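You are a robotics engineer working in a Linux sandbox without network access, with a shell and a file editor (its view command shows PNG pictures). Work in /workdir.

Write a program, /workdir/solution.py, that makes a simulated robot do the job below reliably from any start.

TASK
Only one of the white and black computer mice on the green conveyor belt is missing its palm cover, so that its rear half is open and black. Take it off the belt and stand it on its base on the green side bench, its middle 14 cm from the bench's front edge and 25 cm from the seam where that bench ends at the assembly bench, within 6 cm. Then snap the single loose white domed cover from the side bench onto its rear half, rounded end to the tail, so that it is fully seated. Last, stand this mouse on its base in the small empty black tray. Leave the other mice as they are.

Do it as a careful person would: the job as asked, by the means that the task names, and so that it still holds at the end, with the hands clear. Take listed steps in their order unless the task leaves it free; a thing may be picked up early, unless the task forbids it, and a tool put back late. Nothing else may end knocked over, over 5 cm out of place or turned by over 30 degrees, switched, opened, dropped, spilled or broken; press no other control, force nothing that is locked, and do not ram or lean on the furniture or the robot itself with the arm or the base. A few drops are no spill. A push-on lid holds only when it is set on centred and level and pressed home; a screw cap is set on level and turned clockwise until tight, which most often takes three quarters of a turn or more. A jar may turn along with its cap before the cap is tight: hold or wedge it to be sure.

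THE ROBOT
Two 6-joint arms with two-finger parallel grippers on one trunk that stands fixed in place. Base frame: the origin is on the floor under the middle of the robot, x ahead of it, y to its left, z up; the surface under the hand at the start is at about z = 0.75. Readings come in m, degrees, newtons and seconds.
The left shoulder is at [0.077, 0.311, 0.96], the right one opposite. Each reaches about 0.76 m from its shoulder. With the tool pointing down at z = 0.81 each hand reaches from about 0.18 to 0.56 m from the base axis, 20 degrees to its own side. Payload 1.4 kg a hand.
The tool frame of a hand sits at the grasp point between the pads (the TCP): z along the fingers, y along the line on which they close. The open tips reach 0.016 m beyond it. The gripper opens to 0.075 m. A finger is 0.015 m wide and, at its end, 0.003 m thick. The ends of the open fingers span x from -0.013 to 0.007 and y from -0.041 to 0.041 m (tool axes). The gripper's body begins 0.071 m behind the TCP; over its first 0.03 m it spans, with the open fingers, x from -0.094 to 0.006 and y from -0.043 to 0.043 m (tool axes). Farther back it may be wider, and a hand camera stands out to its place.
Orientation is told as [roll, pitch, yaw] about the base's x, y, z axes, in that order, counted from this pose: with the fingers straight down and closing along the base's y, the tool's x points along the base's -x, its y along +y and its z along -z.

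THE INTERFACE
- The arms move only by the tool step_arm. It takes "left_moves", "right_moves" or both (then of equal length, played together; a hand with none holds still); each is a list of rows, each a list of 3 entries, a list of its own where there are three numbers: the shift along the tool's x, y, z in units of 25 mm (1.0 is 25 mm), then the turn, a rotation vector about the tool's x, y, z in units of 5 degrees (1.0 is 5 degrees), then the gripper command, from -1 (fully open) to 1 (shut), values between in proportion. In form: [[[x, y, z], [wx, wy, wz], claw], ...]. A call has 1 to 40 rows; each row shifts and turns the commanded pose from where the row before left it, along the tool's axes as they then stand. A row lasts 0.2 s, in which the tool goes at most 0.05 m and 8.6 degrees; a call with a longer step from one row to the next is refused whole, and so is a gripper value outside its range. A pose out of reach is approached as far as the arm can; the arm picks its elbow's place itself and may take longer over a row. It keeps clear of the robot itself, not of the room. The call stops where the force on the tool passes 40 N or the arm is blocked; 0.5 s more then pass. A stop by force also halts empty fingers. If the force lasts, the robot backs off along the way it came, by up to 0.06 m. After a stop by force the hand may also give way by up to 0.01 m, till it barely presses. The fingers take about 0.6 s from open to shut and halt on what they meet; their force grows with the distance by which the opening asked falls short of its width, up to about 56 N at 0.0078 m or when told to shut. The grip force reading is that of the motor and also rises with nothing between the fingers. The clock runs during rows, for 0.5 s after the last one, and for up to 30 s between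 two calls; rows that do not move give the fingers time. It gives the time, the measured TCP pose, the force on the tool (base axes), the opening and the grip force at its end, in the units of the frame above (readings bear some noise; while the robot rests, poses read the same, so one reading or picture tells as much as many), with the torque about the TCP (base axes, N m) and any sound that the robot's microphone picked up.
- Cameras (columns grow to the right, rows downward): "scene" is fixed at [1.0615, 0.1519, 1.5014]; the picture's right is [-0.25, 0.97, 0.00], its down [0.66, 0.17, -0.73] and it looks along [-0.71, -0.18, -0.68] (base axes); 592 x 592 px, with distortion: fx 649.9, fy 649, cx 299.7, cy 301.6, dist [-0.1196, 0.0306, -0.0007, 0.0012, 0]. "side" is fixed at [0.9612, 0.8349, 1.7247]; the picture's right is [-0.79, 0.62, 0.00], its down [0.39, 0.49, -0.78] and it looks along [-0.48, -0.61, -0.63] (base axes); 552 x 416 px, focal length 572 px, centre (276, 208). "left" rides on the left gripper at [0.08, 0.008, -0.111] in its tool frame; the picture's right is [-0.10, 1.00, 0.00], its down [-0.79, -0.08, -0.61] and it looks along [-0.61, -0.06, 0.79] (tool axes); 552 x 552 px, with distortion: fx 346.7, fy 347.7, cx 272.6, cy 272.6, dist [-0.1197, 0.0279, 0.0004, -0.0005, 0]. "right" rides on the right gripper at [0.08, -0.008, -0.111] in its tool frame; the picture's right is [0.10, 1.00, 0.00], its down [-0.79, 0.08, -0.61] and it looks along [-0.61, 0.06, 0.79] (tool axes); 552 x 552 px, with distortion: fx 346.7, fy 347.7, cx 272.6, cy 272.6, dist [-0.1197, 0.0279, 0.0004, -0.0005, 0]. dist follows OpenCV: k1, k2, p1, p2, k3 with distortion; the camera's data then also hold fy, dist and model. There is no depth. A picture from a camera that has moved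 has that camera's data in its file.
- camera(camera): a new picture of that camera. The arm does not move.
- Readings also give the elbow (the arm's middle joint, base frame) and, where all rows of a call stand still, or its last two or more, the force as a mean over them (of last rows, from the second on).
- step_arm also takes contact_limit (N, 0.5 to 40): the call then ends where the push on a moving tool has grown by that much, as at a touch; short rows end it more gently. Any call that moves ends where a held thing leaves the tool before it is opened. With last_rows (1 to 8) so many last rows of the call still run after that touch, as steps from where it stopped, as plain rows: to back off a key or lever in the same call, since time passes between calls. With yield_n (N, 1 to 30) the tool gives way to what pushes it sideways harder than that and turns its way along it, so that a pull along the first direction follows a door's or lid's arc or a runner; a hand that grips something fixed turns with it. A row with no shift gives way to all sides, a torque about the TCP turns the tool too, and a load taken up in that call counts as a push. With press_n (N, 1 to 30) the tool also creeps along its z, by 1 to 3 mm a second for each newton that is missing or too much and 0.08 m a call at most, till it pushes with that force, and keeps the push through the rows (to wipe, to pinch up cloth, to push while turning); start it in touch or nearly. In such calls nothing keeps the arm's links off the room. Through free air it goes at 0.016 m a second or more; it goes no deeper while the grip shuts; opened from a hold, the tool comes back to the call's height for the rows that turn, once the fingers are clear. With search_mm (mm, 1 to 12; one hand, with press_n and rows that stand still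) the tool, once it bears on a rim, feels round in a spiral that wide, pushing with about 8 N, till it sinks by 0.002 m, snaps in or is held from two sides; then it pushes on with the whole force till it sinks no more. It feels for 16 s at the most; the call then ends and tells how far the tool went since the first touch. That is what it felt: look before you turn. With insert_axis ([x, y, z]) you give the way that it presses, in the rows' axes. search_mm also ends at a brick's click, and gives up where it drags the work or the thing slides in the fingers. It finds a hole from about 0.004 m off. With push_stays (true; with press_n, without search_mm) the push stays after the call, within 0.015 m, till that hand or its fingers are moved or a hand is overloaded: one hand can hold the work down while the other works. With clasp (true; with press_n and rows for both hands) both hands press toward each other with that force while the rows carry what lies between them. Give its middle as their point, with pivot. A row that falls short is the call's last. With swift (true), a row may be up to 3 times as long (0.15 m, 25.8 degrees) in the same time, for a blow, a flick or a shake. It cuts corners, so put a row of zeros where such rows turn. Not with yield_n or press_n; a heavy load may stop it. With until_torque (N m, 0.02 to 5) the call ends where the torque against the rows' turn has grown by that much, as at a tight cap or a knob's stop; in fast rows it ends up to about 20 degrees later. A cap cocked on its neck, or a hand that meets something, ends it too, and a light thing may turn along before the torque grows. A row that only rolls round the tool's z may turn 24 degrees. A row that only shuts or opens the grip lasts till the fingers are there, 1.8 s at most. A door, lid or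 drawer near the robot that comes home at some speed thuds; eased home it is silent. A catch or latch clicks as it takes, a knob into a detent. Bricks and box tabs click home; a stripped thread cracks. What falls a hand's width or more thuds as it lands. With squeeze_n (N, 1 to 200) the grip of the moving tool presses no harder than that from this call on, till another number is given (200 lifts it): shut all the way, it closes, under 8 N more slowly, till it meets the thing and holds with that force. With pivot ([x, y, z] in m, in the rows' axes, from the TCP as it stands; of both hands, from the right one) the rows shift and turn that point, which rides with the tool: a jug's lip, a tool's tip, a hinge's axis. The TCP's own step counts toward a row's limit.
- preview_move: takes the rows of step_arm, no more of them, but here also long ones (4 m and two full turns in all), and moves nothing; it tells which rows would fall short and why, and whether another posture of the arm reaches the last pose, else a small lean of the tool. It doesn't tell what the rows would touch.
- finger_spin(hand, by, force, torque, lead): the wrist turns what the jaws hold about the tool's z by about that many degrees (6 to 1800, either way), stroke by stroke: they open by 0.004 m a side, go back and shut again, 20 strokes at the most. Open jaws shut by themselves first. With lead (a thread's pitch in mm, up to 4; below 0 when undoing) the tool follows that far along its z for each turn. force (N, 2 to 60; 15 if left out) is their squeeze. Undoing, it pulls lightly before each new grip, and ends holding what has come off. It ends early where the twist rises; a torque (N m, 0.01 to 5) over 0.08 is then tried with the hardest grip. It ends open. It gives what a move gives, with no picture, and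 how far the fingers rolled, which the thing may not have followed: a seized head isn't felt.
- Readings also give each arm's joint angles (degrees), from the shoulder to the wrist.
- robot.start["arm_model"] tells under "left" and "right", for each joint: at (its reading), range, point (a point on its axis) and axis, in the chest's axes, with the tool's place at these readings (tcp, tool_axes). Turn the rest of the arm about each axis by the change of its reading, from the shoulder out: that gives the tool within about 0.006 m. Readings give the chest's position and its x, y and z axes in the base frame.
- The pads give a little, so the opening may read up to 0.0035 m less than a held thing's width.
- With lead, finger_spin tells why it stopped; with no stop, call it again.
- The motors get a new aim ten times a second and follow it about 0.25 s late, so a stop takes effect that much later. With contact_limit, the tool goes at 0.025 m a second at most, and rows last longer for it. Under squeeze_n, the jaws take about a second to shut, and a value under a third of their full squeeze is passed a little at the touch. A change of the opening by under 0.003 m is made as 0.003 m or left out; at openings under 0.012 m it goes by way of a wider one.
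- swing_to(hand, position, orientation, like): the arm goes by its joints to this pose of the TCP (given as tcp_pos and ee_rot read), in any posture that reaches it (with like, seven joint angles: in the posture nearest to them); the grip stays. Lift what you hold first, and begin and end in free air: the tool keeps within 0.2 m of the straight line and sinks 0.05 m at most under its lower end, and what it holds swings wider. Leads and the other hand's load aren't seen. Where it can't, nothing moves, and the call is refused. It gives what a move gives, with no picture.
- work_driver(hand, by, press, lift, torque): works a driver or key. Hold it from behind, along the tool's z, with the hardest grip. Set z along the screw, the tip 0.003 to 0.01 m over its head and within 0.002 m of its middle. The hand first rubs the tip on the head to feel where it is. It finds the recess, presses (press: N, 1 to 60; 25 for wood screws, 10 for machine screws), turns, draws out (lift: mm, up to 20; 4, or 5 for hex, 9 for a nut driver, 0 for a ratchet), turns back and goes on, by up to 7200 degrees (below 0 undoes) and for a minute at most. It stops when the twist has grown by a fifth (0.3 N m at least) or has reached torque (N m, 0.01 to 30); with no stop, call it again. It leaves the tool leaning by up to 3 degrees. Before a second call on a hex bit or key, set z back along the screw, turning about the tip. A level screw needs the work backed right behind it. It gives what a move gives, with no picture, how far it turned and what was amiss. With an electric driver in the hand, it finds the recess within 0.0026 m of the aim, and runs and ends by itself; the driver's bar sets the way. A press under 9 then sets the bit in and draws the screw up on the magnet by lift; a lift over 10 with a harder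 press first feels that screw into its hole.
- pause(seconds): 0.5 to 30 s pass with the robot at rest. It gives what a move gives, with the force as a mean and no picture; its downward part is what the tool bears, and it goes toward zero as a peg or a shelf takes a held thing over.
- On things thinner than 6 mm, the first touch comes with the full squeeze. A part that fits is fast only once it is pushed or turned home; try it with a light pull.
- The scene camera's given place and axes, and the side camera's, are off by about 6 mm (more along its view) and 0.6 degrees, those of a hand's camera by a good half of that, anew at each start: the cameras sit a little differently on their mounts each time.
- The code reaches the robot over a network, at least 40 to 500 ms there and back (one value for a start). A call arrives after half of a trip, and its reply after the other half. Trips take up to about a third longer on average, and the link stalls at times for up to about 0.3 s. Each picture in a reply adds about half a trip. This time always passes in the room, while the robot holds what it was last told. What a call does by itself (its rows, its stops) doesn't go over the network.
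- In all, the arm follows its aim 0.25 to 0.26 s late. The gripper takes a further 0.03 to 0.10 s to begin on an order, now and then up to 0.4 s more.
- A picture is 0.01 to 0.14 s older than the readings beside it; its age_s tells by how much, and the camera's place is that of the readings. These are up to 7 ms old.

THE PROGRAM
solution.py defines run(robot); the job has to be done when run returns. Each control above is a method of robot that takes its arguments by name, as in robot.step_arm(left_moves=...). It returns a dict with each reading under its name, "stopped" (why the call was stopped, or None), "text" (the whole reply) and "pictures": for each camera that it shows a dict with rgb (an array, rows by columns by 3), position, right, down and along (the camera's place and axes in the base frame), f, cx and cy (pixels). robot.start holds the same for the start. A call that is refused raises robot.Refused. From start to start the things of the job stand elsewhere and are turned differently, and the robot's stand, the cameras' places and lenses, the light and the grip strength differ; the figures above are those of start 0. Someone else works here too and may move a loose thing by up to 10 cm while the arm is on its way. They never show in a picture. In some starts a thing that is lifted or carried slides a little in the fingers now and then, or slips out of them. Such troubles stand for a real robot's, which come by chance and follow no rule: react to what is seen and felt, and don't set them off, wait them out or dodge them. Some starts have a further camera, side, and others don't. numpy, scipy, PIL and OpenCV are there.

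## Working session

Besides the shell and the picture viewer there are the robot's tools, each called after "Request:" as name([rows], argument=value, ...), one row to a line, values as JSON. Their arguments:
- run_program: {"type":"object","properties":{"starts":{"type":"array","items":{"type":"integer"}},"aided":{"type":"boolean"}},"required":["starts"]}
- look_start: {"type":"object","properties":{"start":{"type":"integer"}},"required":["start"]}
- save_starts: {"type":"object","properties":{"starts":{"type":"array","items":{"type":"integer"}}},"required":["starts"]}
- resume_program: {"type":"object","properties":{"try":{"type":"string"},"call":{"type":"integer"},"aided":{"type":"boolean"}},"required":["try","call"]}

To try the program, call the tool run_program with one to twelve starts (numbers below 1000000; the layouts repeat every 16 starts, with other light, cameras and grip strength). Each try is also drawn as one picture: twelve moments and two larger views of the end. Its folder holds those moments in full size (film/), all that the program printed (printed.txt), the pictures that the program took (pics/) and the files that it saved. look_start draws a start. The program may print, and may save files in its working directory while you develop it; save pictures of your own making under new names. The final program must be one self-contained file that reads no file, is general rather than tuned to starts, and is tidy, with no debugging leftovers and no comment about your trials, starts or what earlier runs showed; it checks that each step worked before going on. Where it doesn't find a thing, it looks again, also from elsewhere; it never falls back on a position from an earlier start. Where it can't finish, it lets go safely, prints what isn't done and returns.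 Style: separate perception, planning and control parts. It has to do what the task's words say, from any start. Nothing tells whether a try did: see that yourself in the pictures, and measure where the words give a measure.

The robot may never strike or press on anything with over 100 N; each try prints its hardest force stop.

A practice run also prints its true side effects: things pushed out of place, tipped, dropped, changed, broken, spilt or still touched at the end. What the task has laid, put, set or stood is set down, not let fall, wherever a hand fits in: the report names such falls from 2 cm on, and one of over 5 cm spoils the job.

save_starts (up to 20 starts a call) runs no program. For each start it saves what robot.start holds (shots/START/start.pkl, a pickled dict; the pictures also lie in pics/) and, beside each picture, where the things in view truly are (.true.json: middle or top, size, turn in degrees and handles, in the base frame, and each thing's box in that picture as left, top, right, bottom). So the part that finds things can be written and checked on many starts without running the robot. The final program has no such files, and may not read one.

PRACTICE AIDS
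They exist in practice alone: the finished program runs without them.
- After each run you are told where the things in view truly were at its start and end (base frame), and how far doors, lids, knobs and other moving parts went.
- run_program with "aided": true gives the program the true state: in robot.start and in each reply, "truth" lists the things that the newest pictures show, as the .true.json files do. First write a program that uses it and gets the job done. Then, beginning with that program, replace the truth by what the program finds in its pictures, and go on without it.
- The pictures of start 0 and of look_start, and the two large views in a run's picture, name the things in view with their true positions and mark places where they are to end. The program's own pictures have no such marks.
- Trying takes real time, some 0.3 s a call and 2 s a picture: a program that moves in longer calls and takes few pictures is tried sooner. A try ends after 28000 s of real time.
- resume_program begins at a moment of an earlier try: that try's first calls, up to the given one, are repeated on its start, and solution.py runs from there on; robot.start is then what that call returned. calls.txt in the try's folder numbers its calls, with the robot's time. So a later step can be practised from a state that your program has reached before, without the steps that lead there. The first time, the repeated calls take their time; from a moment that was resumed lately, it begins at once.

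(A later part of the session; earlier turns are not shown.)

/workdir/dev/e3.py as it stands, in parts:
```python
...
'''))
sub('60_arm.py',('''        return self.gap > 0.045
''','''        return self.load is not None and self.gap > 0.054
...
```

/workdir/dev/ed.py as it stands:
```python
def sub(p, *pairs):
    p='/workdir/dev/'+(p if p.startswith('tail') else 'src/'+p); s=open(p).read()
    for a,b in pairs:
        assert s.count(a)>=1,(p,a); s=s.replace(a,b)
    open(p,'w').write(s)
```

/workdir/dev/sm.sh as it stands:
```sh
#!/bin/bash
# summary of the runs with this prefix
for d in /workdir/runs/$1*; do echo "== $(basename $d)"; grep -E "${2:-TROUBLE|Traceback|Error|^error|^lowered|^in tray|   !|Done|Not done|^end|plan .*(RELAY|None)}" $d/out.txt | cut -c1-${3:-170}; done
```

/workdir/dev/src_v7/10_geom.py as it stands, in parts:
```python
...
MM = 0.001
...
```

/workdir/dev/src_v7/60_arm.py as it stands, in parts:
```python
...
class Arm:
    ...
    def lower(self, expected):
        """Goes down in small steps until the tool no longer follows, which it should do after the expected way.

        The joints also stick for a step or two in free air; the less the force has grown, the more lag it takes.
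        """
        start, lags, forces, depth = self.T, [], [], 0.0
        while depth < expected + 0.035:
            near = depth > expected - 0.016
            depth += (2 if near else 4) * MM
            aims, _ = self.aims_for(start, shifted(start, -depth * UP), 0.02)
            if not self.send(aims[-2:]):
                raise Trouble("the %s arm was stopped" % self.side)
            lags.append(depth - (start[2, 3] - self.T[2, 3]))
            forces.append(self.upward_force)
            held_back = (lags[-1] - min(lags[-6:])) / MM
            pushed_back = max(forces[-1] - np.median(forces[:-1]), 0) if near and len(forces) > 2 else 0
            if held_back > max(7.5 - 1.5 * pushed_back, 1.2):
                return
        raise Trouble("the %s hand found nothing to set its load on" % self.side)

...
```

```bash
cd /workdir/dev; ./sm.sh 040 '^lowered' 230; ./sm.sh 039 '^lowered' 230; ./sm.sh 037 '^lowered' 230
```

```text
== 040_start200010
lowered 48 expected 38 went 45 F [3.7, 3.9, 2.7, 4.2, 5.9] dz [3.4 5.6 3.1 3.4 3.6 4.7 1.2 2.8 1.9 2.4 1.3 2.  1.7 0.5 1.2 1.3 1.7 1.9 0.8]
lowered 153 expected 32 went 20 F [-0.8, 1.3, 0.1, 0.5, 0.1] dz [10.5  1.4  1.8  5.2  1.6 -0.4]
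== 040_start200011
lowered 39 expected 24 went 25 F [1.5, 0.7, 0.6, 1.8, 4.7] dz [3.1 3.8 5.4 0.4 2.9 1.7 2.5 0.8 1.9 1.7 0.3]
lowered 155 expected 32 went 36 F [0.7, 0.8, 2.2, 1.6, 2.6] dz [4.  4.3 2.6 5.5 3.5 2.1 2.8 0.5 2.4 0.7 4.  1.7 1.  0.3 0.2 0.1]
== 040_start220006
lowered 41 expected 21 went 16 F [1.8, 0.6, 2.1, 3.0, 4.3] dz [3.  3.3 2.3 1.7 2.6 1.6 1.5 0.1 0.2 0.2]
lowered 153 expected 32 went 34 F [1.5, 0.8, 2.6, 1.8, 3.9] dz [3.6 4.3 3.7 4.5 4.  1.7 2.1 1.4 3.3 1.4 1.7 1.  0.8 0.6]
== 040_start220009
lowered 58 expected 21 went 24 F [0.4, 1.5, 1.5, 3.9, 5.6] dz [ 4.4  4.5  1.3  2.   1.6  1.9  2.   2.   2.   2.1  0.3 -0. ]
lowered 167 expected 32 went 32 F [0.9, 0.6, 0.9, 2.1, 3.2] dz [3.9 3.8 3.8 4.3 3.9 2.2 1.7 1.7 2.7 1.6 1.8 0.3 0.2]
== 040_start220011
lowered 40 expected 25 went 24 F [1.4, 0.6, 1.9, 3.4, 4.3] dz [3.9 4.2 4.2 2.3 1.5 1.9 2.1 2.  1.7 0.2 0.2]
lowered 148 expected 32 went 33 F [0.2, 0.3, 2.3, 1.9, 1.5] dz [ 1.8  5.   5.5  2.6  4.2  0.3  2.5  3.4  1.9  2.8 -0.2  1.7  1.   0.4  0.1]
== 040_start220012
lowered 36 expected 23 went 21 F [0.8, 0.6, 0.7, 2.4, 4.6] dz [5.5 4.1 1.2 2.1 1.5 2.2 2.4 1.2 0.4]
lowered 189 expected 32 went 35 F [1.4, 0.5, 0.8, 3.4, 6.6] dz [4.2 4.6 4.1 3.2 3.4 2.5 2.6 1.3 2.7 2.  2.3 1.3 0.5 0.7]
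== 039_start200010
lowered 45 expected 36 went 40 F [1.6, 1.1, 3.1, 3.1, 3.4]
lowered 143 expected 32 went 15 F [-1.4, -2.4, -0.8, -1.2]
== 039_start200013
lowered 41 expected 23 went 23 F [-2.4, 1.7, 2.9, 0.6, 3.1]
lowered 160 expected 32 went 37 F [-0.2, -2.6, 1.4, 2.5, 5.3]
== 039_start210008
lowered 69 expected 25 went 28 F [1.6, 1.2, 1.4, 1.9, 4.6]
lowered 184 expected 32 went 33 F [1.5, -0.7, 1.8, 1.8, 3.6]
== 039_start220005
lowered 48 expected 22 went 25 F [3.9, 3.6, 3.9, 3.9, 5.6]
lowered 160 expected 32 went 33 F [0.9, 1.3, -0.6, 2.2, 7.1]
== 039_start220011
lowered 43 expected 23 went 24 F [1.3, 1.8, 1.1, 3.3, 4.8]
lowered 148 expected 32 went 7 F [-0.4, -0.9, 1.0]
== 039_start220014
lowered 44 expected 23 went 22 F [0.6, 1.1, 1.8, 1.2, 2.8]
lowered 149 expected 32 went 36 F [-0.2, 0.8, 1.2, 1.9, 5.0]
== 037_start200010
lowered 40 expected 36 went 38 F [1.2, 1.5, 3.2, 3.6, 5.9]
lowered 139 expected 32 went 22 F [0.7, -1.7, -1.5, -1.0, -1.3]
== 037_start200012
lowered 41 expected 23 went 20 F [0.1, -0.4, 1.5, 0.9, 4.7]
lowered 161 expected 32 went 34 F [1.3, 1.3, 0.8, 2.5, 4.7]
== 037_start200013
lowered 35 expected 22 went 18 F [0.2, 0.9, 2.2, 2.8, 4.5]
lowered 155 expected 32 went 33 F [0.9, -0.3, -0.2, 3.1, 3.9]
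== 037_start200014
lowered 42 expected 20 went 16 F [1.0, 0.6, 2.3, 2.3, 4.3]
lowered 152 expected 32 went 34 F [0.0, -0.3, 1.2, 1.8, 3.6]
== 037_start200015
lowered 39 expected 23 went 21 F [0.3, 0.2, 2.3, 2.9, 3.2]
lowered 163 expected 32 went 34 F [2.0, 0.9, 1.3, 1.4, 4.9]
== 037_start210005
lowered 34 expected 21 went 19 F [1.5, 1.4, 1.8, 1.9, 4.9]
lowered 158 expected 32 went 34 F [0.7, 0.0, 0.1, 2.1, 4.1]
== 037_start210008
lowered 39 expected 22 went 25 F [1.2, 2.3, 2.3, 3.6, 4.2]
lowered 153 expected 32 went 33 F [1.7, 2.1, 3.0, 3.4, 4.4]
== 037_start210010
lowered 91 expected 21 went 22 F [-0.1, -0.2, 2.6, 3.2, 3.5]
lowered 204 expected 32 went 32 F [0.3, 0.7, 1.3, 1.4, 1.8]
```

```bash
cd /workdir/dev; export OMP_NUM_THREADS=1 OPENBLAS_NUM_THREADS=1; python - <<'E'
from ed import sub
sub('60_arm.py',("            held_back = (lags[-1] - min(lags[-6:])) / MM\n","            held_back = lags[-1] / MM - max(min(lags[-6:]) / MM, -1.5)\n"))
E
sed -n 10,25p fault.py; ./build.sh tail.py; python -c "print([s%16 for s in (230010,230026,230011,230012)])"
```

```text
    global FAULT
    if FAULT and FAULT[0] == 'lay' and any(x.name == 'lay_cover' for x in traceback.extract_stack()):
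        _move(self, target, *a, **k)
        if (self.T @ self.held)[2, 3] - JOB.mouse.T[2, 3] - SEAT[2, 3] > (FAULT[1] + 4) * MM: return
        FAULT = None; print('FAULT dropped in lay', six(inv(JOB.mouse.T @ SEAT) @ self.T @ self.held))
        self.claw = -1.0; self.send([self.aim] * 3); self.claw = 1.0; self.gap = 0.0; raise Trouble('injected drop')
    if FAULT and FAULT[0] == 'drop' and self.load is not None and self.load.kind == FAULT[1] and gap_between(self.T, target)[0] > (0.06 if FAULT[2] > 0 else 0.015):
        f = FAULT[2] or 1; FAULT = None
        aims, _ = self.aims_for(target, a[0] if a else .1); k = max(1, min(int(f * len(aims)), len(aims) - 1))
        if f > 1: k = int(np.argmin([abs(np.linalg.norm((x @ self.held - JOB.tray.T)[:2, 3]) / MM - f) for x in aims])) + 1
        rows, last = [], self.aim
        for i, aim in enumerate(aims[:k + 2][:40]):
            step, last = inv(last) @ aim, aim
            rows.append([(step[:3, 3] / 0.025).tolist(), (rotvec(step) / 5).tolist(), 1.0 if i < k else -1.0])
        self.read(self.robot.step_arm(**{self.side + '_moves': rows})); self.aim = self.T
        print('FAULT dropped', self.load.kind, where(self.T @ self.held))
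1674 ../solution.py
[10, 10, 11, 12]
```

Request:
run_program(starts=[230010,230026,230011,230012])

```text
start 230010: the program ran to its end; ended at 273 s after 159 calls; force stops 0; side effects: none; picture: runs/041_start230010/film.png
truly, at the start (base frame, m): loose-covered mouse middle [0.697, 0.188, 0.772], turned -93.0 degrees; side bench top [0.39, 0.18, 0.75], turned -90.0 degrees; black tray top [0.421, -0.154, 0.754], turned 13.0 degrees; white palm cover middle [0.39, 0.03, 0.762], turned -90.0 degrees; black parts tray middle [0.421, -0.154, 0.76], turned 13.0 degrees; scroll wheel middle [0.605, 0.096, 0.777], turned to -0.0 degrees (shut 0.0, open 360.0); right mouse button middle [0.618, 0.111, 0.78], turned to -0.0 degrees (shut 0.0, open 1.0); left mouse button middle [0.608, 0.076, 0.78], turned to -0.0 degrees (shut 0.0, open 1.0); yellow speed button middle [0.629, 0.089, 0.787], slid to -0.0 (shut 0.0, open 0.001); yellow thumb button middle [0.618, 0.06, 0.775], slid to -0.0 (shut 0.0, open 0.001); scroll wheel middle [0.662, 0.19, 0.777], turned to -0.0 degrees (shut 0.0, open 360.0); finished mouse middle [0.638, 0.087, 0.772], turned -105.0 degrees; frosted light guide middle [0.649, 0.084, 0.781], turned -105.0 degrees; left mouse button middle [0.669, 0.171, 0.78], turned to -0.0 degrees (shut 0.0, open 1.0); right mouse button middle [0.671, 0.208, 0.78], turned to -0.0 degrees (shut 0.0, open 1.0); left mouse button middle [0.624, 0.382, 0.78], turned to -0.0 degrees (shut 0.0, open 1.0)
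truly, at the end (base frame, m): loose-covered mouse middle [0.421, -0.155, 0.773], turned -145.0 degrees; side bench top [0.39, 0.18, 0.75], turned -90.0 degrees; black tray top [0.421, -0.154, 0.754], turned 13.0 degrees; bag of light guides middle [0.405, 0.6, 0.798], turned -90.0 degrees; white palm cover middle [0.444, -0.186, 0.778], turned -145.0 degrees; yellow thumb button middle [0.389, -0.162, 0.776], slid to -0.0 (shut 0.0, open 0.001); frosted light guide middle [0.428, -0.164, 0.782], turned -145.0 degrees; left mouse button middle [0.391, -0.144, 0.781], turned to -0.0 degrees (shut 0.0, open 1.0); yellow speed button middle [0.416, -0.147, 0.788], slid to -0.0 (shut 0.0, open 0.001); scroll wheel middle [0.616, 0.4, 0.777], turned to -0.0 degrees (shut 0.0, open 360.0); right mouse button middle [0.624, 0.418, 0.78], turned to -0.0 degrees (shut 0.0, open 1.0); black parts tray middle [0.421, -0.154, 0.76], turned 13.0 degrees; left mouse button middle [0.624, 0.382, 0.78], turned to -0.0 degrees (shut 0.0, open 1.0); scroll wheel middle [0.401, -0.127, 0.778], turned to 0.0 degrees (shut 0.0, open 360.0); yellow speed button middle [0.641, 0.4, 0.787], slid to -0.0 (shut 0.0, open 0.001); right mouse button middle [0.421, -0.123, 0.781], turned to -0.0 degrees (shut 0.0, open 1.0)
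truly, parts that move: scroll wheel turns from 0 (shut) to 360 (open) degrees: -0 at the start, -0 to -0 on the way, -0 at the end; right mouse button turns from 0 (shut) to 1 (open) degrees: -0 at the start, -0 to -0 on the way, -0 at the end; left mouse button turns from 0 (shut) to 1 (open) degrees: -0 at the start, -0 to -0 on the way, -0 at the end; yellow speed button slides from 0 (shut) to 1 (open) mm: -0 at the start, -0 to -0 on the way, -0 at the end; yellow thumb button slides from 0 (shut) to 1 (open) mm: -0 at the start, -0 to -0 on the way, -0 at the end; scroll wheel turns from 0 (shut) to 360 (open) degrees: -0 at the start, -0 to -0 on the way, -0 at the end; left mouse button turns from 0 (shut) to 1 (open) degrees: -0 at the start, -0 to 0.1 on the way, 0.1 at the end; right mouse button turns from 0 (shut) to 1 (open) degrees: -0 at the start, -0 to -0 on the way, -0 at the end
Done.
end 159 t=272

start 230026: the program ran to its end; ended at 235 s after 166 calls; force stops 0; side effects: none; picture: runs/041_start230026/film.png
truly, at the start (base frame, m): loose-covered mouse middle [0.696, 0.188, 0.772], turned -93.0 degrees; side bench top [0.39, 0.18, 0.75], turned -90.0 degrees; black tray top [0.421, -0.154, 0.754], turned 13.0 degrees; black parts tray middle [0.421, -0.154, 0.76], turned 13.0 degrees; white palm cover middle [0.39, 0.03, 0.762], turned -90.0 degrees; frosted light guide middle [0.565, -0.115, 0.757], turned -81.0 degrees; frosted light guide middle [0.58, -0.138, 0.759], turned 0.0 degrees; scroll wheel middle [0.605, 0.096, 0.777], turned to -0.0 degrees (shut 0.0, open 360.0); right mouse button middle [0.618, 0.111, 0.78], turned to -0.0 degrees (shut 0.0, open 1.0); frosted light guide middle [0.593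, -0.125, 0.752], turned -157.0 degrees; frosted light guide middle [0.595, -0.139, 0.758], turned -134.0 degrees; left mouse button middle [0.608, 0.076, 0.78], turned to -0.0 degrees (shut 0.0, open 1.0); frosted light guide middle [0.598, -0.151, 0.76], turned -110.0 degrees; frosted light guide middle [0.605, -0.164, 0.77], turned -179.0 degrees; yellow speed button middle [0.629, 0.089, 0.787], slid to -0.0 (shut 0.0, open 0.001); frosted light guide middle [0.606, -0.168, 0.761], turned -111.0 degrees
truly, at the end (base frame, m): loose-covered mouse middle [0.417, -0.155, 0.773], turned -151.0 degrees; side bench top [0.39, 0.18, 0.75], turned -90.0 degrees; black tray top [0.421, -0.154, 0.754], turned 13.0 degrees; bag of light guides middle [0.405, 0.601, 0.798], turned -90.0 degrees; white palm cover middle [0.436, -0.189, 0.778], turned -152.0 degrees; yellow thumb button middle [0.384, -0.159, 0.776], slid to -0.0 (shut 0.0, open 0.001); frosted light guide middle [0.422, -0.164, 0.782], turned -151.0 degrees; yellow speed button middle [0.412, -0.147, 0.788], slid to -0.0 (shut 0.0, open 0.001); left mouse button middle [0.388, -0.141, 0.781], turned to -0.0 degrees (shut 0.0, open 1.0); scroll wheel middle [0.616, 0.4, 0.777], turned to -0.0 degrees (shut 0.0, open 360.0); right mouse button middle [0.624, 0.418, 0.78], turned to -0.0 degrees (shut 0.0, open 1.0); left mouse button middle [0.624, 0.382, 0.78], turned to -0.0 degrees (shut 0.0, open 1.0); black parts tray middle [0.421, -0.154, 0.76], turned 13.0 degrees; scroll wheel middle [0.4, -0.125, 0.778], turned to -0.0 degrees (shut 0.0, open 360.0); yellow speed button middle [0.641, 0.4, 0.787], slid to -0.0 (shut 0.0, open 0.001); right mouse button middle [0.42, -0.123, 0.781], turned to -0.0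 degrees (shut 0.0, open 1.0)
truly, parts that move: scroll wheel turns from 0 (shut) to 360 (open) degrees: -0 at the start, -0 to -0 on the way, -0 at the end; right mouse button turns from 0 (shut) to 1 (open) degrees: -0 at the start, -0 to -0 on the way, -0 at the end; left mouse button turns from 0 (shut) to 1 (open) degrees: -0 at the start, -0 to -0 on the way, -0 at the end; yellow speed button slides from 0 (shut) to 1 (open) mm: -0 at the start, -0 to -0 on the way, -0 at the end; left mouse button turns from 0 (shut) to 1 (open) degrees: -0 at the start, -0 to -0 on the way, -0 at the end; yellow thumb button slides from 0 (shut) to 1 (open) mm: -0 at the start, -0 to -0 on the way, -0 at the end; left mouse button turns from 0 (shut) to 1 (open) degrees: -0 at the start, -0 to -0 on the way, -0 at the end; scroll wheel turns from 0 (shut) to 360 (open) degrees: -0 at the start, -0 to -0 on the way, -0 at the end
Done.
end 166 t=234

start 230011: the program ran to its end; ended at 245 s after 172 calls; force stops 0; side effects: none; picture: runs/041_start230011/film.png
truly, at the start (base frame, m): loose-covered mouse middle [0.582, 0.157, 0.772], turned -99.0 degrees; side bench top [0.34, 0.13, 0.75], turned -90.0 degrees; black tray top [0.316, -0.187, 0.754], turned 36.0 degrees; black parts tray middle [0.316, -0.187, 0.76], turned 36.0 degrees; white palm cover middle [0.34, -0.02, 0.762], turned -90.0 degrees; bag of light guides middle [0.355, 0.551, 0.798], turned -90.0 degrees; frosted light guide middle [0.515, -0.165, 0.757], turned -81.0 degrees; frosted light guide middle [0.53, -0.188, 0.759], turned 0.0 degrees; frosted light guide middle [0.543, -0.175, 0.752], turned -157.0 degrees; frosted light guide middle [0.545, -0.189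, 0.758], turned -134.0 degrees; frosted light guide middle [0.548, -0.201, 0.76], turned -110.0 degrees; frosted light guide middle [0.555, -0.214, 0.77], turned -179.0 degrees; frosted light guide middle [0.556, -0.218, 0.761], turned -111.0 degrees; left mouse button middle [0.558, 0.026, 0.78], turned to -0.0 degrees (shut 0.0, open 1.0); frosted light guide middle [0.57, -0.202, 0.767], turned 52.0 degrees; frosted light guide middle [0.562, -0.224, 0.754], turned -131.0 degrees
truly, at the end (base frame, m): loose-covered mouse middle [0.312, -0.185, 0.773], turned -144.0 degrees; side bench top [0.34, 0.13, 0.75], turned -90.0 degrees; black tray top [0.316, -0.187, 0.754], turned 36.0 degrees; bag of light guides middle [0.355, 0.551, 0.798], turned -90.0 degrees; white palm cover middle [0.335, -0.217, 0.778], turned -144.0 degrees; frosted light guide middle [0.319, -0.194, 0.782], turned -144.0 degrees; yellow thumb button middle [0.28, -0.194, 0.776], slid to -0.0 (shut 0.0, open 0.001); yellow speed button middle [0.307, -0.178, 0.788], slid to -0.0 (shut 0.0, open 0.001); left mouse button middle [0.282, -0.175, 0.781], turned to -0.0 degrees (shut 0.0, open 1.0); black parts tray middle [0.316, -0.187, 0.76], turned 36.0 degrees; scroll wheel middle [0.292, -0.158, 0.778], turned to -0.0 degrees (shut 0.0, open 360.0); right mouse button middle [0.311, -0.153, 0.781], turned to -0.0 degrees (shut 0.0, open 1.0); right mouse button middle [0.574, 0.368, 0.78], turned to -0.0 degrees (shut 0.0, open 1.0); scroll wheel middle [0.566, 0.35, 0.777], turned to -0.0 degrees (shut 0.0, open 360.0); left mouse button middle [0.574, 0.332, 0.78], turned to -0.0 degrees (shut 0.0, open 1.0); yellow speed button middle [0.591, 0.35, 0.787], slid to -0.0 (shut 0.0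, open 0.001)
truly, parts that move: left mouse button turns from 0 (shut) to 1 (open) degrees: -0 at the start, -0 to -0 on the way, -0 at the end; right mouse button turns from 0 (shut) to 1 (open) degrees: -0 at the start, -0 to -0 on the way, -0 at the end; scroll wheel turns from 0 (shut) to 360 (open) degrees: -0 at the start, -0 to -0 on the way, -0 at the end; left mouse button turns from 0 (shut) to 1 (open) degrees: -0 at the start, -0 to -0 on the way, -0 at the end; yellow speed button slides from 0 (shut) to 1 (open) mm: -0 at the start, -0 to -0 on the way, -0 at the end; left mouse button turns from 0 (shut) to 1 (open) degrees: -0 at the start, -0 to -0 on the way, -0 at the end; yellow thumb button slides from 0 (shut) to 1 (open) mm: -0 at the start, -0 to -0 on the way, -0 at the end; scroll wheel turns from 0 (shut) to 360 (open) degrees: -0 at the start, -0 to -0 on the way, -0 at the end
Done.
end 172 t=244

start 230012: the program ran to its end; ended at 296 s after 207 calls; force stops 0; side effects: none; picture: runs/041_start230012/film.png
truly, at the start (base frame, m): loose-covered mouse middle [0.614, 0.251, 0.772], turned -90.0 degrees; side bench top [0.29, 0.18, 0.75], turned -90.0 degrees; black tray top [0.321, -0.15, 0.754], turned 156.0 degrees; black parts tray middle [0.321, -0.15, 0.76], turned 156.0 degrees; white palm cover middle [0.29, 0.03, 0.762], turned -90.0 degrees; frosted light guide middle [0.465, -0.115, 0.757], turned -81.0 degrees; frosted light guide middle [0.48, -0.138, 0.759], turned 0.0 degrees; frosted light guide middle [0.493, -0.125, 0.752], turned -157.0 degrees; frosted light guide middle [0.495, -0.139, 0.758], turned -134.0 degrees; frosted light guide middle [0.498, -0.151, 0.76], turned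 -110.0 degrees; frosted light guide middle [0.505, -0.164, 0.77], turned -180.0 degrees; frosted light guide middle [0.506, -0.168, 0.761], turned -111.0 degrees; frosted light guide middle [0.52, -0.152, 0.767], turned 52.0 degrees; frosted light guide middle [0.512, -0.174, 0.754], turned -131.0 degrees; left mouse button middle [0.508, 0.076, 0.78], turned to -0.0 degrees (shut 0.0, open 1.0); frosted light guide middle [0.52, -0.175, 0.762], turned -8.0 degrees
truly, at the end (base frame, m): loose-covered mouse middle [0.323, -0.151, 0.773], turned -47.0 degrees; side bench top [0.29, 0.18, 0.75], turned -90.0 degrees; black tray top [0.321, -0.15, 0.754], turned 156.0 degrees; bag of light guides middle [0.305, 0.6, 0.798], turned -90.0 degrees; scroll wheel middle [0.516, 0.4, 0.777], turned to -0.0 degrees (shut 0.0, open 360.0); right mouse button middle [0.524, 0.418, 0.78], turned to -0.0 degrees (shut 0.0, open 1.0); left mouse button middle [0.524, 0.382, 0.78], turned to -0.0 degrees (shut 0.0, open 1.0); yellow speed button middle [0.541, 0.4, 0.787], slid to -0.0 (shut 0.0, open 0.001); yellow thumb button middle [0.538, 0.369, 0.775], slid to -0.0 (shut 0.0, open 0.001); left mouse button middle [0.316, -0.183, 0.781], turned to -0.0 degrees (shut 0.0, open 1.0); finished mouse middle [0.551, 0.4, 0.772], turned -90.0 degrees; frosted light guide middle [0.561, 0.4, 0.781], turned -90.0 degrees; yellow thumb button middle [0.335, -0.182, 0.776], slid to -0.0 (shut 0.0, open 0.001); scroll wheel middle [0.298, -0.175, 0.778], turned to -0.0 degrees (shut 0.0, open 360.0); yellow speed button middle [0.316, -0.158, 0.788], slid to -0.0 (shut 0.0, open 0.001); right mouse button middle [0.291, -0.156, 0.781], turned to -0.0 degrees (shut 0.0, open 1.0)
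truly, parts that move: left mouse button turns from 0 (shut) to 1 (open) degrees: -0 at the start, -0 to -0 on the way, -0 at the end; scroll wheel turns from 0 (shut) to 360 (open) degrees: -0 at the start, -0 to -0 on the way, -0 at the end; right mouse button turns from 0 (shut) to 1 (open) degrees: -0 at the start, -0 to -0 on the way, -0 at the end; left mouse button turns from 0 (shut) to 1 (open) degrees: -0 at the start, -0 to -0 on the way, -0 at the end; yellow speed button slides from 0 (shut) to 1 (open) mm: -0 at the start, -0 to -0 on the way, -0 at the end; yellow thumb button slides from 0 (shut) to 1 (open) mm: -0 at the start, -0 to -0 on the way, -0 at the end; left mouse button turns from 0 (shut) to 1 (open) degrees: -0 at the start, -0 to -0 on the way, -0 at the end; right mouse button turns from 0 (shut) to 1 (open) degrees: -0 at the start, -0 to -0 on the way, -0 at the end
Done.
end 207 t=296
```

```bash
cd /workdir/dev; ./sm.sh 041 '^lowered|TROUBLE|   !|^in tray' 230
```

```text
== 041_start230010
lowered 40 expected 24 went 25 F [0.9, 0.6, 1.9, 3.1, 4.1] dz [2.1 5.6 2.4 1.8 1.6 2.2 2.5 1.2 2.9 1.  0.3 1.1]
   ! 99 step_arm ['heard: snap']
lowered 150 expected 32 went 35 F [0.1, 1.2, 1.4, 1.5, 2.7] dz [ 3.5  1.2  6.1  9.1  2.8  0.9  2.7  0.9  2.7  1.9  2.  -0.3  1.4  0.1]
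in tray [   0.5    0.4    1.3   -0.3    0.  -157.7] True
== 041_start230011
lowered 38 expected 24 went 24 F [1.6, 0.6, 0.7, 2.6, 5.1] dz [2.5 5.3 1.7 2.  1.8 2.  1.  1.9 2.7 1.9 0.5 0.4]
   ! 116 step_arm ['heard: snap']
lowered 164 expected 32 went 34 F [1.2, 0.9, 1.1, 1.0, 2.1] dz [12.   2.   4.2  2.3  2.9  0.8 -0.   1.6  1.7  2.9  1.1  0.6  2.   0.1  0.2]
in tray [  -3.    10.9    5.     1.    -1.6 -179.4] True
== 041_start230012
lowered 46 expected 24 went 20 F [0.6, 0.8, 2.9, 3.4, 6.8] dz [6.1 3.4 1.8 0.8 2.5 1.7 2.2 1.5 0.1 0.2]
   ! 141 step_arm ['heard: snap']
lowered 198 expected 32 went 36 F [0.1, 0.7, 2.3, 1.9, 2.9] dz [ 7.5 -0.   3.2  4.1  4.2  0.8  3.2  2.   1.9  1.8  5.1  0.4  0.1  0.4  0.9]
in tray [  0.6  -3.1   3.3  -0.4   0.9 -23.2] True
== 041_start230026
lowered 39 expected 34 went 33 F [0.7, 0.8, 1.2, 3.8, 3.9] dz [4.5 4.5 4.8 4.3 2.  2.7 2.  1.3 2.5 1.6 1.6 0.5 0.5]
   ! 102 step_arm ['heard: snap']
lowered 157 expected 32 went 20 F [-0.5, -0.5, -0.5, 0.2, 1.3] dz [7.9 3.5 2.1 3.4 1.3 0.3 1.8]
in tray [  -6.4   13.     7.    -1.1   -1.7 -165.1] True
```

View /workdir/runs/041_start230010/film.png

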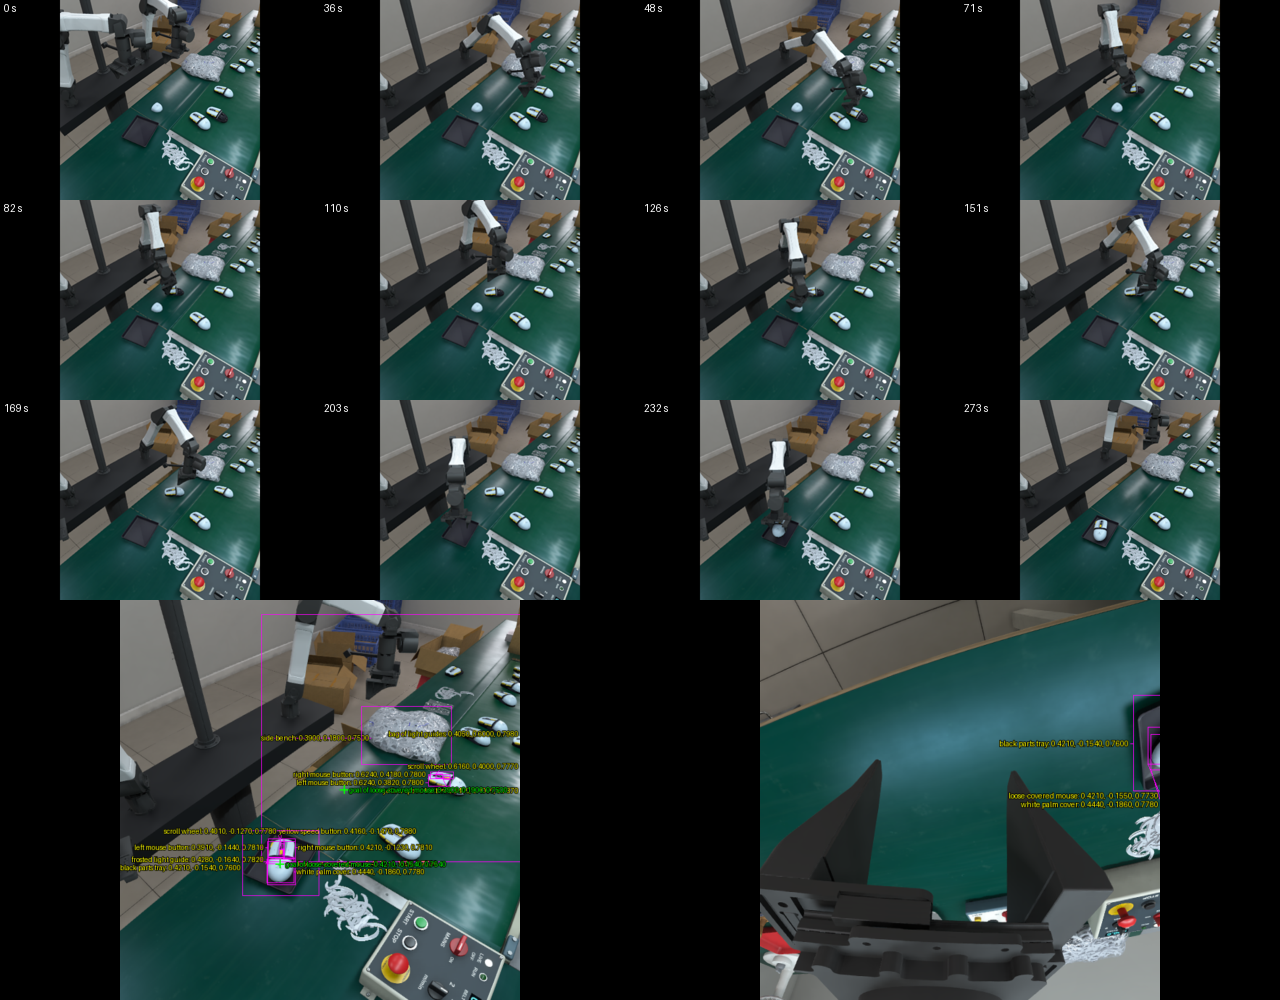

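```bash
cd /workdir/dev; export OMP_NUM_THREADS=1 OPENBLAS_NUM_THREADS=1; for r in 041_start230026 040_start200010 041_start230011; do echo == $r; tail -24 ../runs/$r/out.txt | cut -c1-200; done; python t35.py 041_start230026 140-160 left | cut -c1-220
```

```text
== 041_start230026
# 111 t=160 rehearse
    ? 114 tray 0.045 ['(422 -154 748 h102 l0)'] 0.1s
      . 117 tray ['0.99/269', '1.00/279'] [ 0.6 -3.8  2.8  0.8 -0.3  0.7]
  plan 117 mouse (392 181 748 h29 l1) left y28 h89 t30 -> (423 -157 755 h-62 l0) z36  room 38
      . 122 mouse ['0.94/283', '0.94/283'] [ 0.3  2.3 -0.5  0.2  0.1  0.5]
      . 126 mouse ['0.94/440', '0.94/440'] [ 1.   0.1  0.2 -0.  -0.1  0. ]
      . 131 mouse ['0.95/467', '0.95/467'] [ 0.   0.1 -0.8 -0.1  0.1 -0. ]
      . 133 mouse ['0.94/466', '0.94/466'] [-0.3 -0.1  0.1  0.1  0.1  0.2]
      . 135 mouse ['0.93/464', '0.93/464', '0.93/465'] [-0.1 -0.1 -0.   0.  -0.   0. ]
      . 141 mouse ['0.79/471', '0.78/471', '0.77/468'] [ 0.  -0.   0.1  0.1 -0.   0.1]
      . 141 tray ['1.00/212', '1.00/211'] [-1.4  1.3  1.4 -0.  -1.2  0.1]
      . 147 mouse ['0.78/470', '0.78/470', '0.77/471'] [ 0.2  0.1 -0.   0.1 -0.   0. ]
      . 147 tray ['1.00/209', '1.00/205'] [-0.6 -1.1  1.4 -0.2 -0.1 -0. ]
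      . 149 mouse ['0.81/471', '0.81/471', '0.81/469'] [ 0.1  0.1 -0.  -0.  -0.  -0. ]
      . 149 tray ['0.92/199', '0.92/197'] [-0.6 -1.4 -0.7  1.2  0.  -0.5]
      . 150 mouse ['0.80/471', '0.80/471', '0.79/470'] [-0.  -0.1 -0.3 -0.  -0.  -0. ]
lowered 157 expected 32 went 20 F [-0.5, -0.5, -0.5, 0.2, 1.3] dz [7.9 3.5 2.1 3.4 1.3 0.3 1.8]
      . 161 mouse ['0.29/360', '0.55/332'] None
    ? 161 mouse 0.04 ['(417 -153 757 h-61 l0)'] 0.2s
      . 164 mouse ['0.81/219', '0.80/220'] [ 0.9 -2.2 -2.3 -0.2 -0.1 -0.2]
      . 164 tray ['0.66/208', '0.71/207'] [ 2.4 -4.2 -6.4  0.8  0.3  1.2]
in tray [  -6.4   13.     7.    -1.1   -1.7 -165.1] True
Done.
end 166 t=234
== 040_start200010
    ? 122 mouse 0.045 ['(389 183 749 h29 l1)'] 0.2s
  plan 122 mouse (389 183 749 h29 l1) left y28 h89 t30 -> (415 -150 753 h-62 l1) z36  room 37
# 122 t=194 rehearse
    ? 125 tray 0.045 ['(419 -151 753 h102 l1)'] 0.1s
      . 128 tray ['0.98/284', '0.98/284'] [ 2.  -2.7  2.6 -0.2 -0.1  0.3]
  plan 128 mouse (389 183 749 h29 l1) left y28 h89 t30 -> (422 -153 759 h-62 l0) z36  room 37
      . 132 mouse ['0.95/273', '0.95/273'] [-0.4  3.5 -0.5  0.2  0.1  0.7]
      . 134 mouse ['0.94/405', '0.94/405'] [ 0.8 -0.3 -0.5 -0.   0.1 -0.1]
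      . 136 mouse ['0.93/483', '0.93/483'] [ 1.5 -1.3 -0.1  0.1  0.1 -0.2]
      . 138 mouse ['0.94/473', '0.94/473'] [-0.6  0.1  0.  -0.1  0.1  0.3]
      . 140 mouse ['0.90/473', '0.90/473', '0.87/471'] [-0.1 -0.2  0.   0.1 -0.  -0. ]
      . 142 mouse ['0.88/474', '0.88/474', '0.88/472'] [-0.1 -0.3 -0.   0.1 -0.1  0. ]
      . 142 tray ['0.99/223', '1.00/217'] [-1.  -1.  -0.5 -0.  -0.1 -0.1]
      . 146 mouse ['0.86/474', '0.86/474', '0.84/472'] [ 0.5 -0.3  0.3  0.1  0.   0.1]
      . 146 tray ['1.00/225', '1.00/223'] [ 1.9 -0.1  1.  -0.1 -0.6  0.3]
      . 147 mouse ['0.86/474', '0.86/474', '0.85/472'] [ 0.1 -0.1  0.1 -0.  -0.  -0.1]
lowered 153 expected 32 went 20 F [-0.8, 1.3, 0.1, 0.5, 0.1] dz [10.5  1.4  1.8  5.2  1.6 -0.4]
      . 157 mouse ['0.42/285', '0.38/278'] None
    ? 157 mouse 0.04 ['(416 -150 757 h-63 l1)'] 0.2s
      . 160 mouse ['0.83/214', '0.83/214'] [-2.3 -2.6 -2.9 -0.2 -0.   0. ]
      . 160 tray ['0.66/201', '0.66/201'] [-0.5 -3.7 -4.5  3.   0.   1.1]
in tray [  -3.8   12.7    2.3   -1.1   -3.5 -167.3] True
Done.
end 162 t=257
== 041_start230011
  plan 122 mouse (343 128 748 h-43 l3) left y28 h89 t30 -> (307 -194 751 h-43 l3) z36  room 25
    ? 125 mouse 0.045 ['(342 126 749 h-43 l3)'] 0.3s
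  plan 125 mouse (342 126 749 h-43 l3) left y28 h89 t30 -> (307 -194 751 h-43 l3) z36  room 25
# 125 t=182 rehearse
    ? 128 tray 0.045 ['(305 -195 753 h128 l4)'] 0.1s
      . 131 tray ['1.00/278', '0.88/275'] [ 5.3 -1.9  2.5 -0.5  0.3 -1.3]
  plan 131 mouse (342 126 749 h-43 l3) left y25 h89 t24 -> (310 -193 759 h-52 l4) z36  room 31
      . 135 mouse ['0.96/296', '0.95/296'] [-2.3  1.3  1.6  0.2 -0.4 -1.6]
      . 137 mouse ['0.95/421', '0.95/421'] [-2.8 -1.5 -0.8 -0.  -0.1  0.1]
      . 139 mouse ['0.95/495', '0.95/495'] [-1.2 -0.3  0.2  0.1 -0.1 -0. ]
      . 141 mouse ['0.95/491', '0.95/491'] [ 0.7  0.1 -0.1  0.  -0.  -0.5]
      . 143 mouse ['0.95/491', '0.95/491', '0.95/491'] [-0.   0.  -0.1  0.  -0.   0. ]
      . 145 mouse ['0.83/493', '0.83/493', '0.83/492'] [ 0.1 -0.   0.1  0.   0.   0. ]
      . 145 tray ['0.83/212', '1.00/223'] [-0.9  3.3  2.1  0.1  0.   0. ]
      . 148 mouse ['0.83/493', '0.83/493', '0.83/493'] [ 0.2  0.2  0.3  0.  -0.   0. ]
      . 148 tray ['1.00/216', '0.83/214'] [ 0.8 -3.   0.5 -0.2 -0.9  0.2]
      . 149 mouse ['0.84/493', '0.84/493', '0.84/490'] [ 0.  -0.  -0.2 -0.  -0.   0. ]
lowered 164 expected 32 went 34 F [1.2, 0.9, 1.1, 1.0, 2.1] dz [12.   2.   4.2  2.3  2.9  0.8 -0.   1.6  1.7  2.9  1.1  0.6  2.   0.1  0.2]
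      . 168 mouse ['0.47/280', '0.96/280'] [ 3.8 -1.4  0.5 -0.7  0.5  0.1]
      . 171 mouse ['0.86/236', '0.86/236'] [ 1.7 -2.  -2.6 -0.2  0.2  1.1]
      . 171 tray ['0.77/221', '0.77/220'] [-2.1 -2.8 -6.3  1.9  1.   0.4]
in tray [  -3.    10.9    5.     1.    -1.6 -179.4] True
Done.
end 172 t=244
140 3 aim [ 434. -175.  807.] [73.6 29.2 48.2] 2 | got [ 431. -175.  807.] [73.6 29.2 48.8] read [74.2 27.9 49.5] F 0.0 []
142 3 aim [ 436. -178.  821.] [72.3 29.2 47.9] 3 | got [ 430. -174.  804.] [72.6 31.8 47. ] read [72.6 31.9 47. ] F -2.2 []
143 3 aim [ 434. -177.  810.] [73.3 29.2 48.1] 3 | got [ 429. -173.  801.] [72.5 32.5 46.7] read [72.6 32.3 46.8] F -1.6 []
144 3 aim [ 434. -177.  810.] [73.3 29.2 48.2] 2 | got [ 431. -176.  809.] [73.4 29.2 48.5] read [73.8 28.5 48.9] F 0.5 []
145 3 aim [ 436. -178.  822.] [72.2 29.2 48.1] 3 | got [ 430. -173.  807.] [73.2 30.  48.4] read [73.2 29.9 48.5] F -2.2 []
146 3 aim [ 435. -180.  824.] [72.  29.2 47.9] 3 | got [ 430. -175.  807.] [73.3 29.7 48.4] read [73.2 30.  48.3] F -2.2 []
148 3 aim [ 436. -181.  826.] [71.8 29.2 47.8] 3 | got [ 431. -177.  813.] [71.9 31.7 46.9] read [71.9 31.5 47. ] F -3.4 []
151 2 aim [ 435. -179.  813.] [72.4 30.8 46.5] 4 | got [ 429. -175.  805.] [71.8 33.4 45.7] read [71.8 33.4 45.7] F -1.3 []
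152 2 aim [ 434. -178.  805.] [72.8 31.6 45.6] 5 | got [ 430. -175.  801.] [71.9 33.9 45. ] read [71.9 34.  45. ] F -0.8 []
153 2 aim [ 434. -178.  799.] [73.1 32.4 44.8] 6 | got [ 430. -177.  799.] [72.8 32.8 45.3] read [72.6 33.1 45.2] F -0.5 []
154 2 aim [ 434. -178.  795.] [73.2 33.1 44. ] 6 | got [ 430. -176.  796.] [72.4 34.4 43.9] read [72.5 34.2 44.1] F -0.5 []
155 2 aim [ 434. -178.  791.] [73.3 33.7 43.2] 7 | got [ 431. -176.  795.] [72.6 34.2 43.9] read [72.7 34.2 43.9] F -0.5 []
156 2 aim [ 434. -178.  789.] [73.4 34.  42.8] 7 | got [ 431. -177.  794.] [72.7 34.1 43.6] read [72.6 34.4 43.5] F 0.2 []
157 2 aim [ 434. -178.  787.] [73.5 34.3 42.5] 7 | got [ 431. -177.  792.] [72.7 34.6 43.2] read [72.7 34.7 43.1] F 1.3 []
158 1 aim [ 432. -177.  793.] [72.8 34.2 43.4] 7 | got [ 427. -173.  784.] [72.6 36.2 42.8] read [72.5 36.4 42.7] F -0.5 []
159 6 aim [ 432. -177.  793.] [72.8 34.2 43.4] 7 | got [ 428. -173.  785.] [72.7 36.  42.9] read [72.5 36.3 42.8] F -2.3 []
160 7 aim [ 429. -173.  843.] [69.6 29.2 51.7] 3 | got [ 426. -170.  830.] [69.5 31.9 50.1] read [69.6 31.9 50.1] F -2.3 []
```

```bash
cd /workdir/dev; grep -n "TRAY_FLOOR\b" src/20_shapes.py; grep -n "BLOCKS = " -A8 src/*.py | head -20; grep -n "failed" src/*; grep -h '^in tray' ../runs/0{2[5-9],3,4}*/out.txt | tr -d '[]' | awk '{print $5, ($3*$3+$4*$4)^.5, ($6*$6+$7*$7)^.5, $9}' | sort -g | awk '{printf "%.0f/%.0f/%.0f%s ", $1,$2,$3,($4=="True"?"":"F")}'
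```

```text
92:TRAY_FLOOR = 4 * MM
src/20_shapes.py:98:BLOCKS = {"open mouse": MOUSE_BLOCK, "mouse": MOUSE_BLOCK,
src/20_shapes.py-99-          "cover": (33, 26, 12, 99, ((0,), (31,))), "tray": (70, 80, 7, 7, ((0,), (20,)))}
src/20_shapes.py-100-
src/20_shapes.py-101-FINGER_TIP = [[[6, 0, 16], [6, 2.7, 16], [-4.8, 0, 16], [-4.8, 2.7, 16]],
src/20_shapes.py-102-              [[6.4, 0, -12], [6.4, 7.4, -12], [-28, 0, -12], [-28, 3, -12]]]
src/20_shapes.py-103-FINGER_ROOT = [[6.5, 0, -20], [6.5, 11, -20], [-35, 0, -20], [7, 0, -68], [7, 30, -68], [7, 21, -42],
src/20_shapes.py-104-               [-80, 0, -68], [-80, 20, -68]]
src/20_shapes.py-105-PALM = [[x, y, z] for x in (-94, 7) for y in (-60, 60) for z in (-66, -80)]
src/20_shapes.py-106-
src/20_shapes.py:109:    """A loose thing of some kind, its pose T as last seen, and the carries that have failed to pick it up."""
src/20_shapes.py:112:        self.kind, self.T, self.failed = kind, T, []
src/41_plan.py:10:RETRY_COST = 8.0                                # of a grasp, for each time that it has failed
src/41_plan.py:172:        failures = [sum(carry.side == side and carry.grasp is grasp for carry in thing.failed)
src/70_job.py:281:            thing.failed.append(carry)
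0/10/1 0/5/2 0/11/1 1/2/4 1/3/1 1/1/1 1/2/4 1/4/1 1/7/1 1/1/1 1/2/1 1/2/1 1/2/1 1/1/0 1/1/1 1/5/1 1/5/1 1/6/1 1/3/4 1/1/0 1/2/0 1/2/1 1/3/4 1/2/4 1/3/1 2/1/1 2/2/1 2/1/3 2/5/3 2/2/3 2/4/3 2/1/4 2/13/4 2/2/0 2/1/3 2/3/3 3/15/3F 3/5/2 3/5/1 3/0/2 3/4/1 3/28/1 3/3/1 4/2/1 4/4/1 4/6/1 4/4/1 4/4/0 4/5/0 4/4/2 4/2/1 4/2/2 4/3/2 4/3/2 4/1/2 4/6/2 4/3/2 4/2/2 4/2/2 4/4/2 4/3/3 4/6/2 4/2/2 5/4/1 5/10/3 5/11/2 5/5/1 6/10/1 7/14/2 7/8/2 7/6/1 7/14/2 8/44/16F 8/44/16F 8/44/16F 8/44/16F 12/27/14F 12/47/15F 12/47/15F 12/47/14F 12/47/15F 13/47/14F 
```

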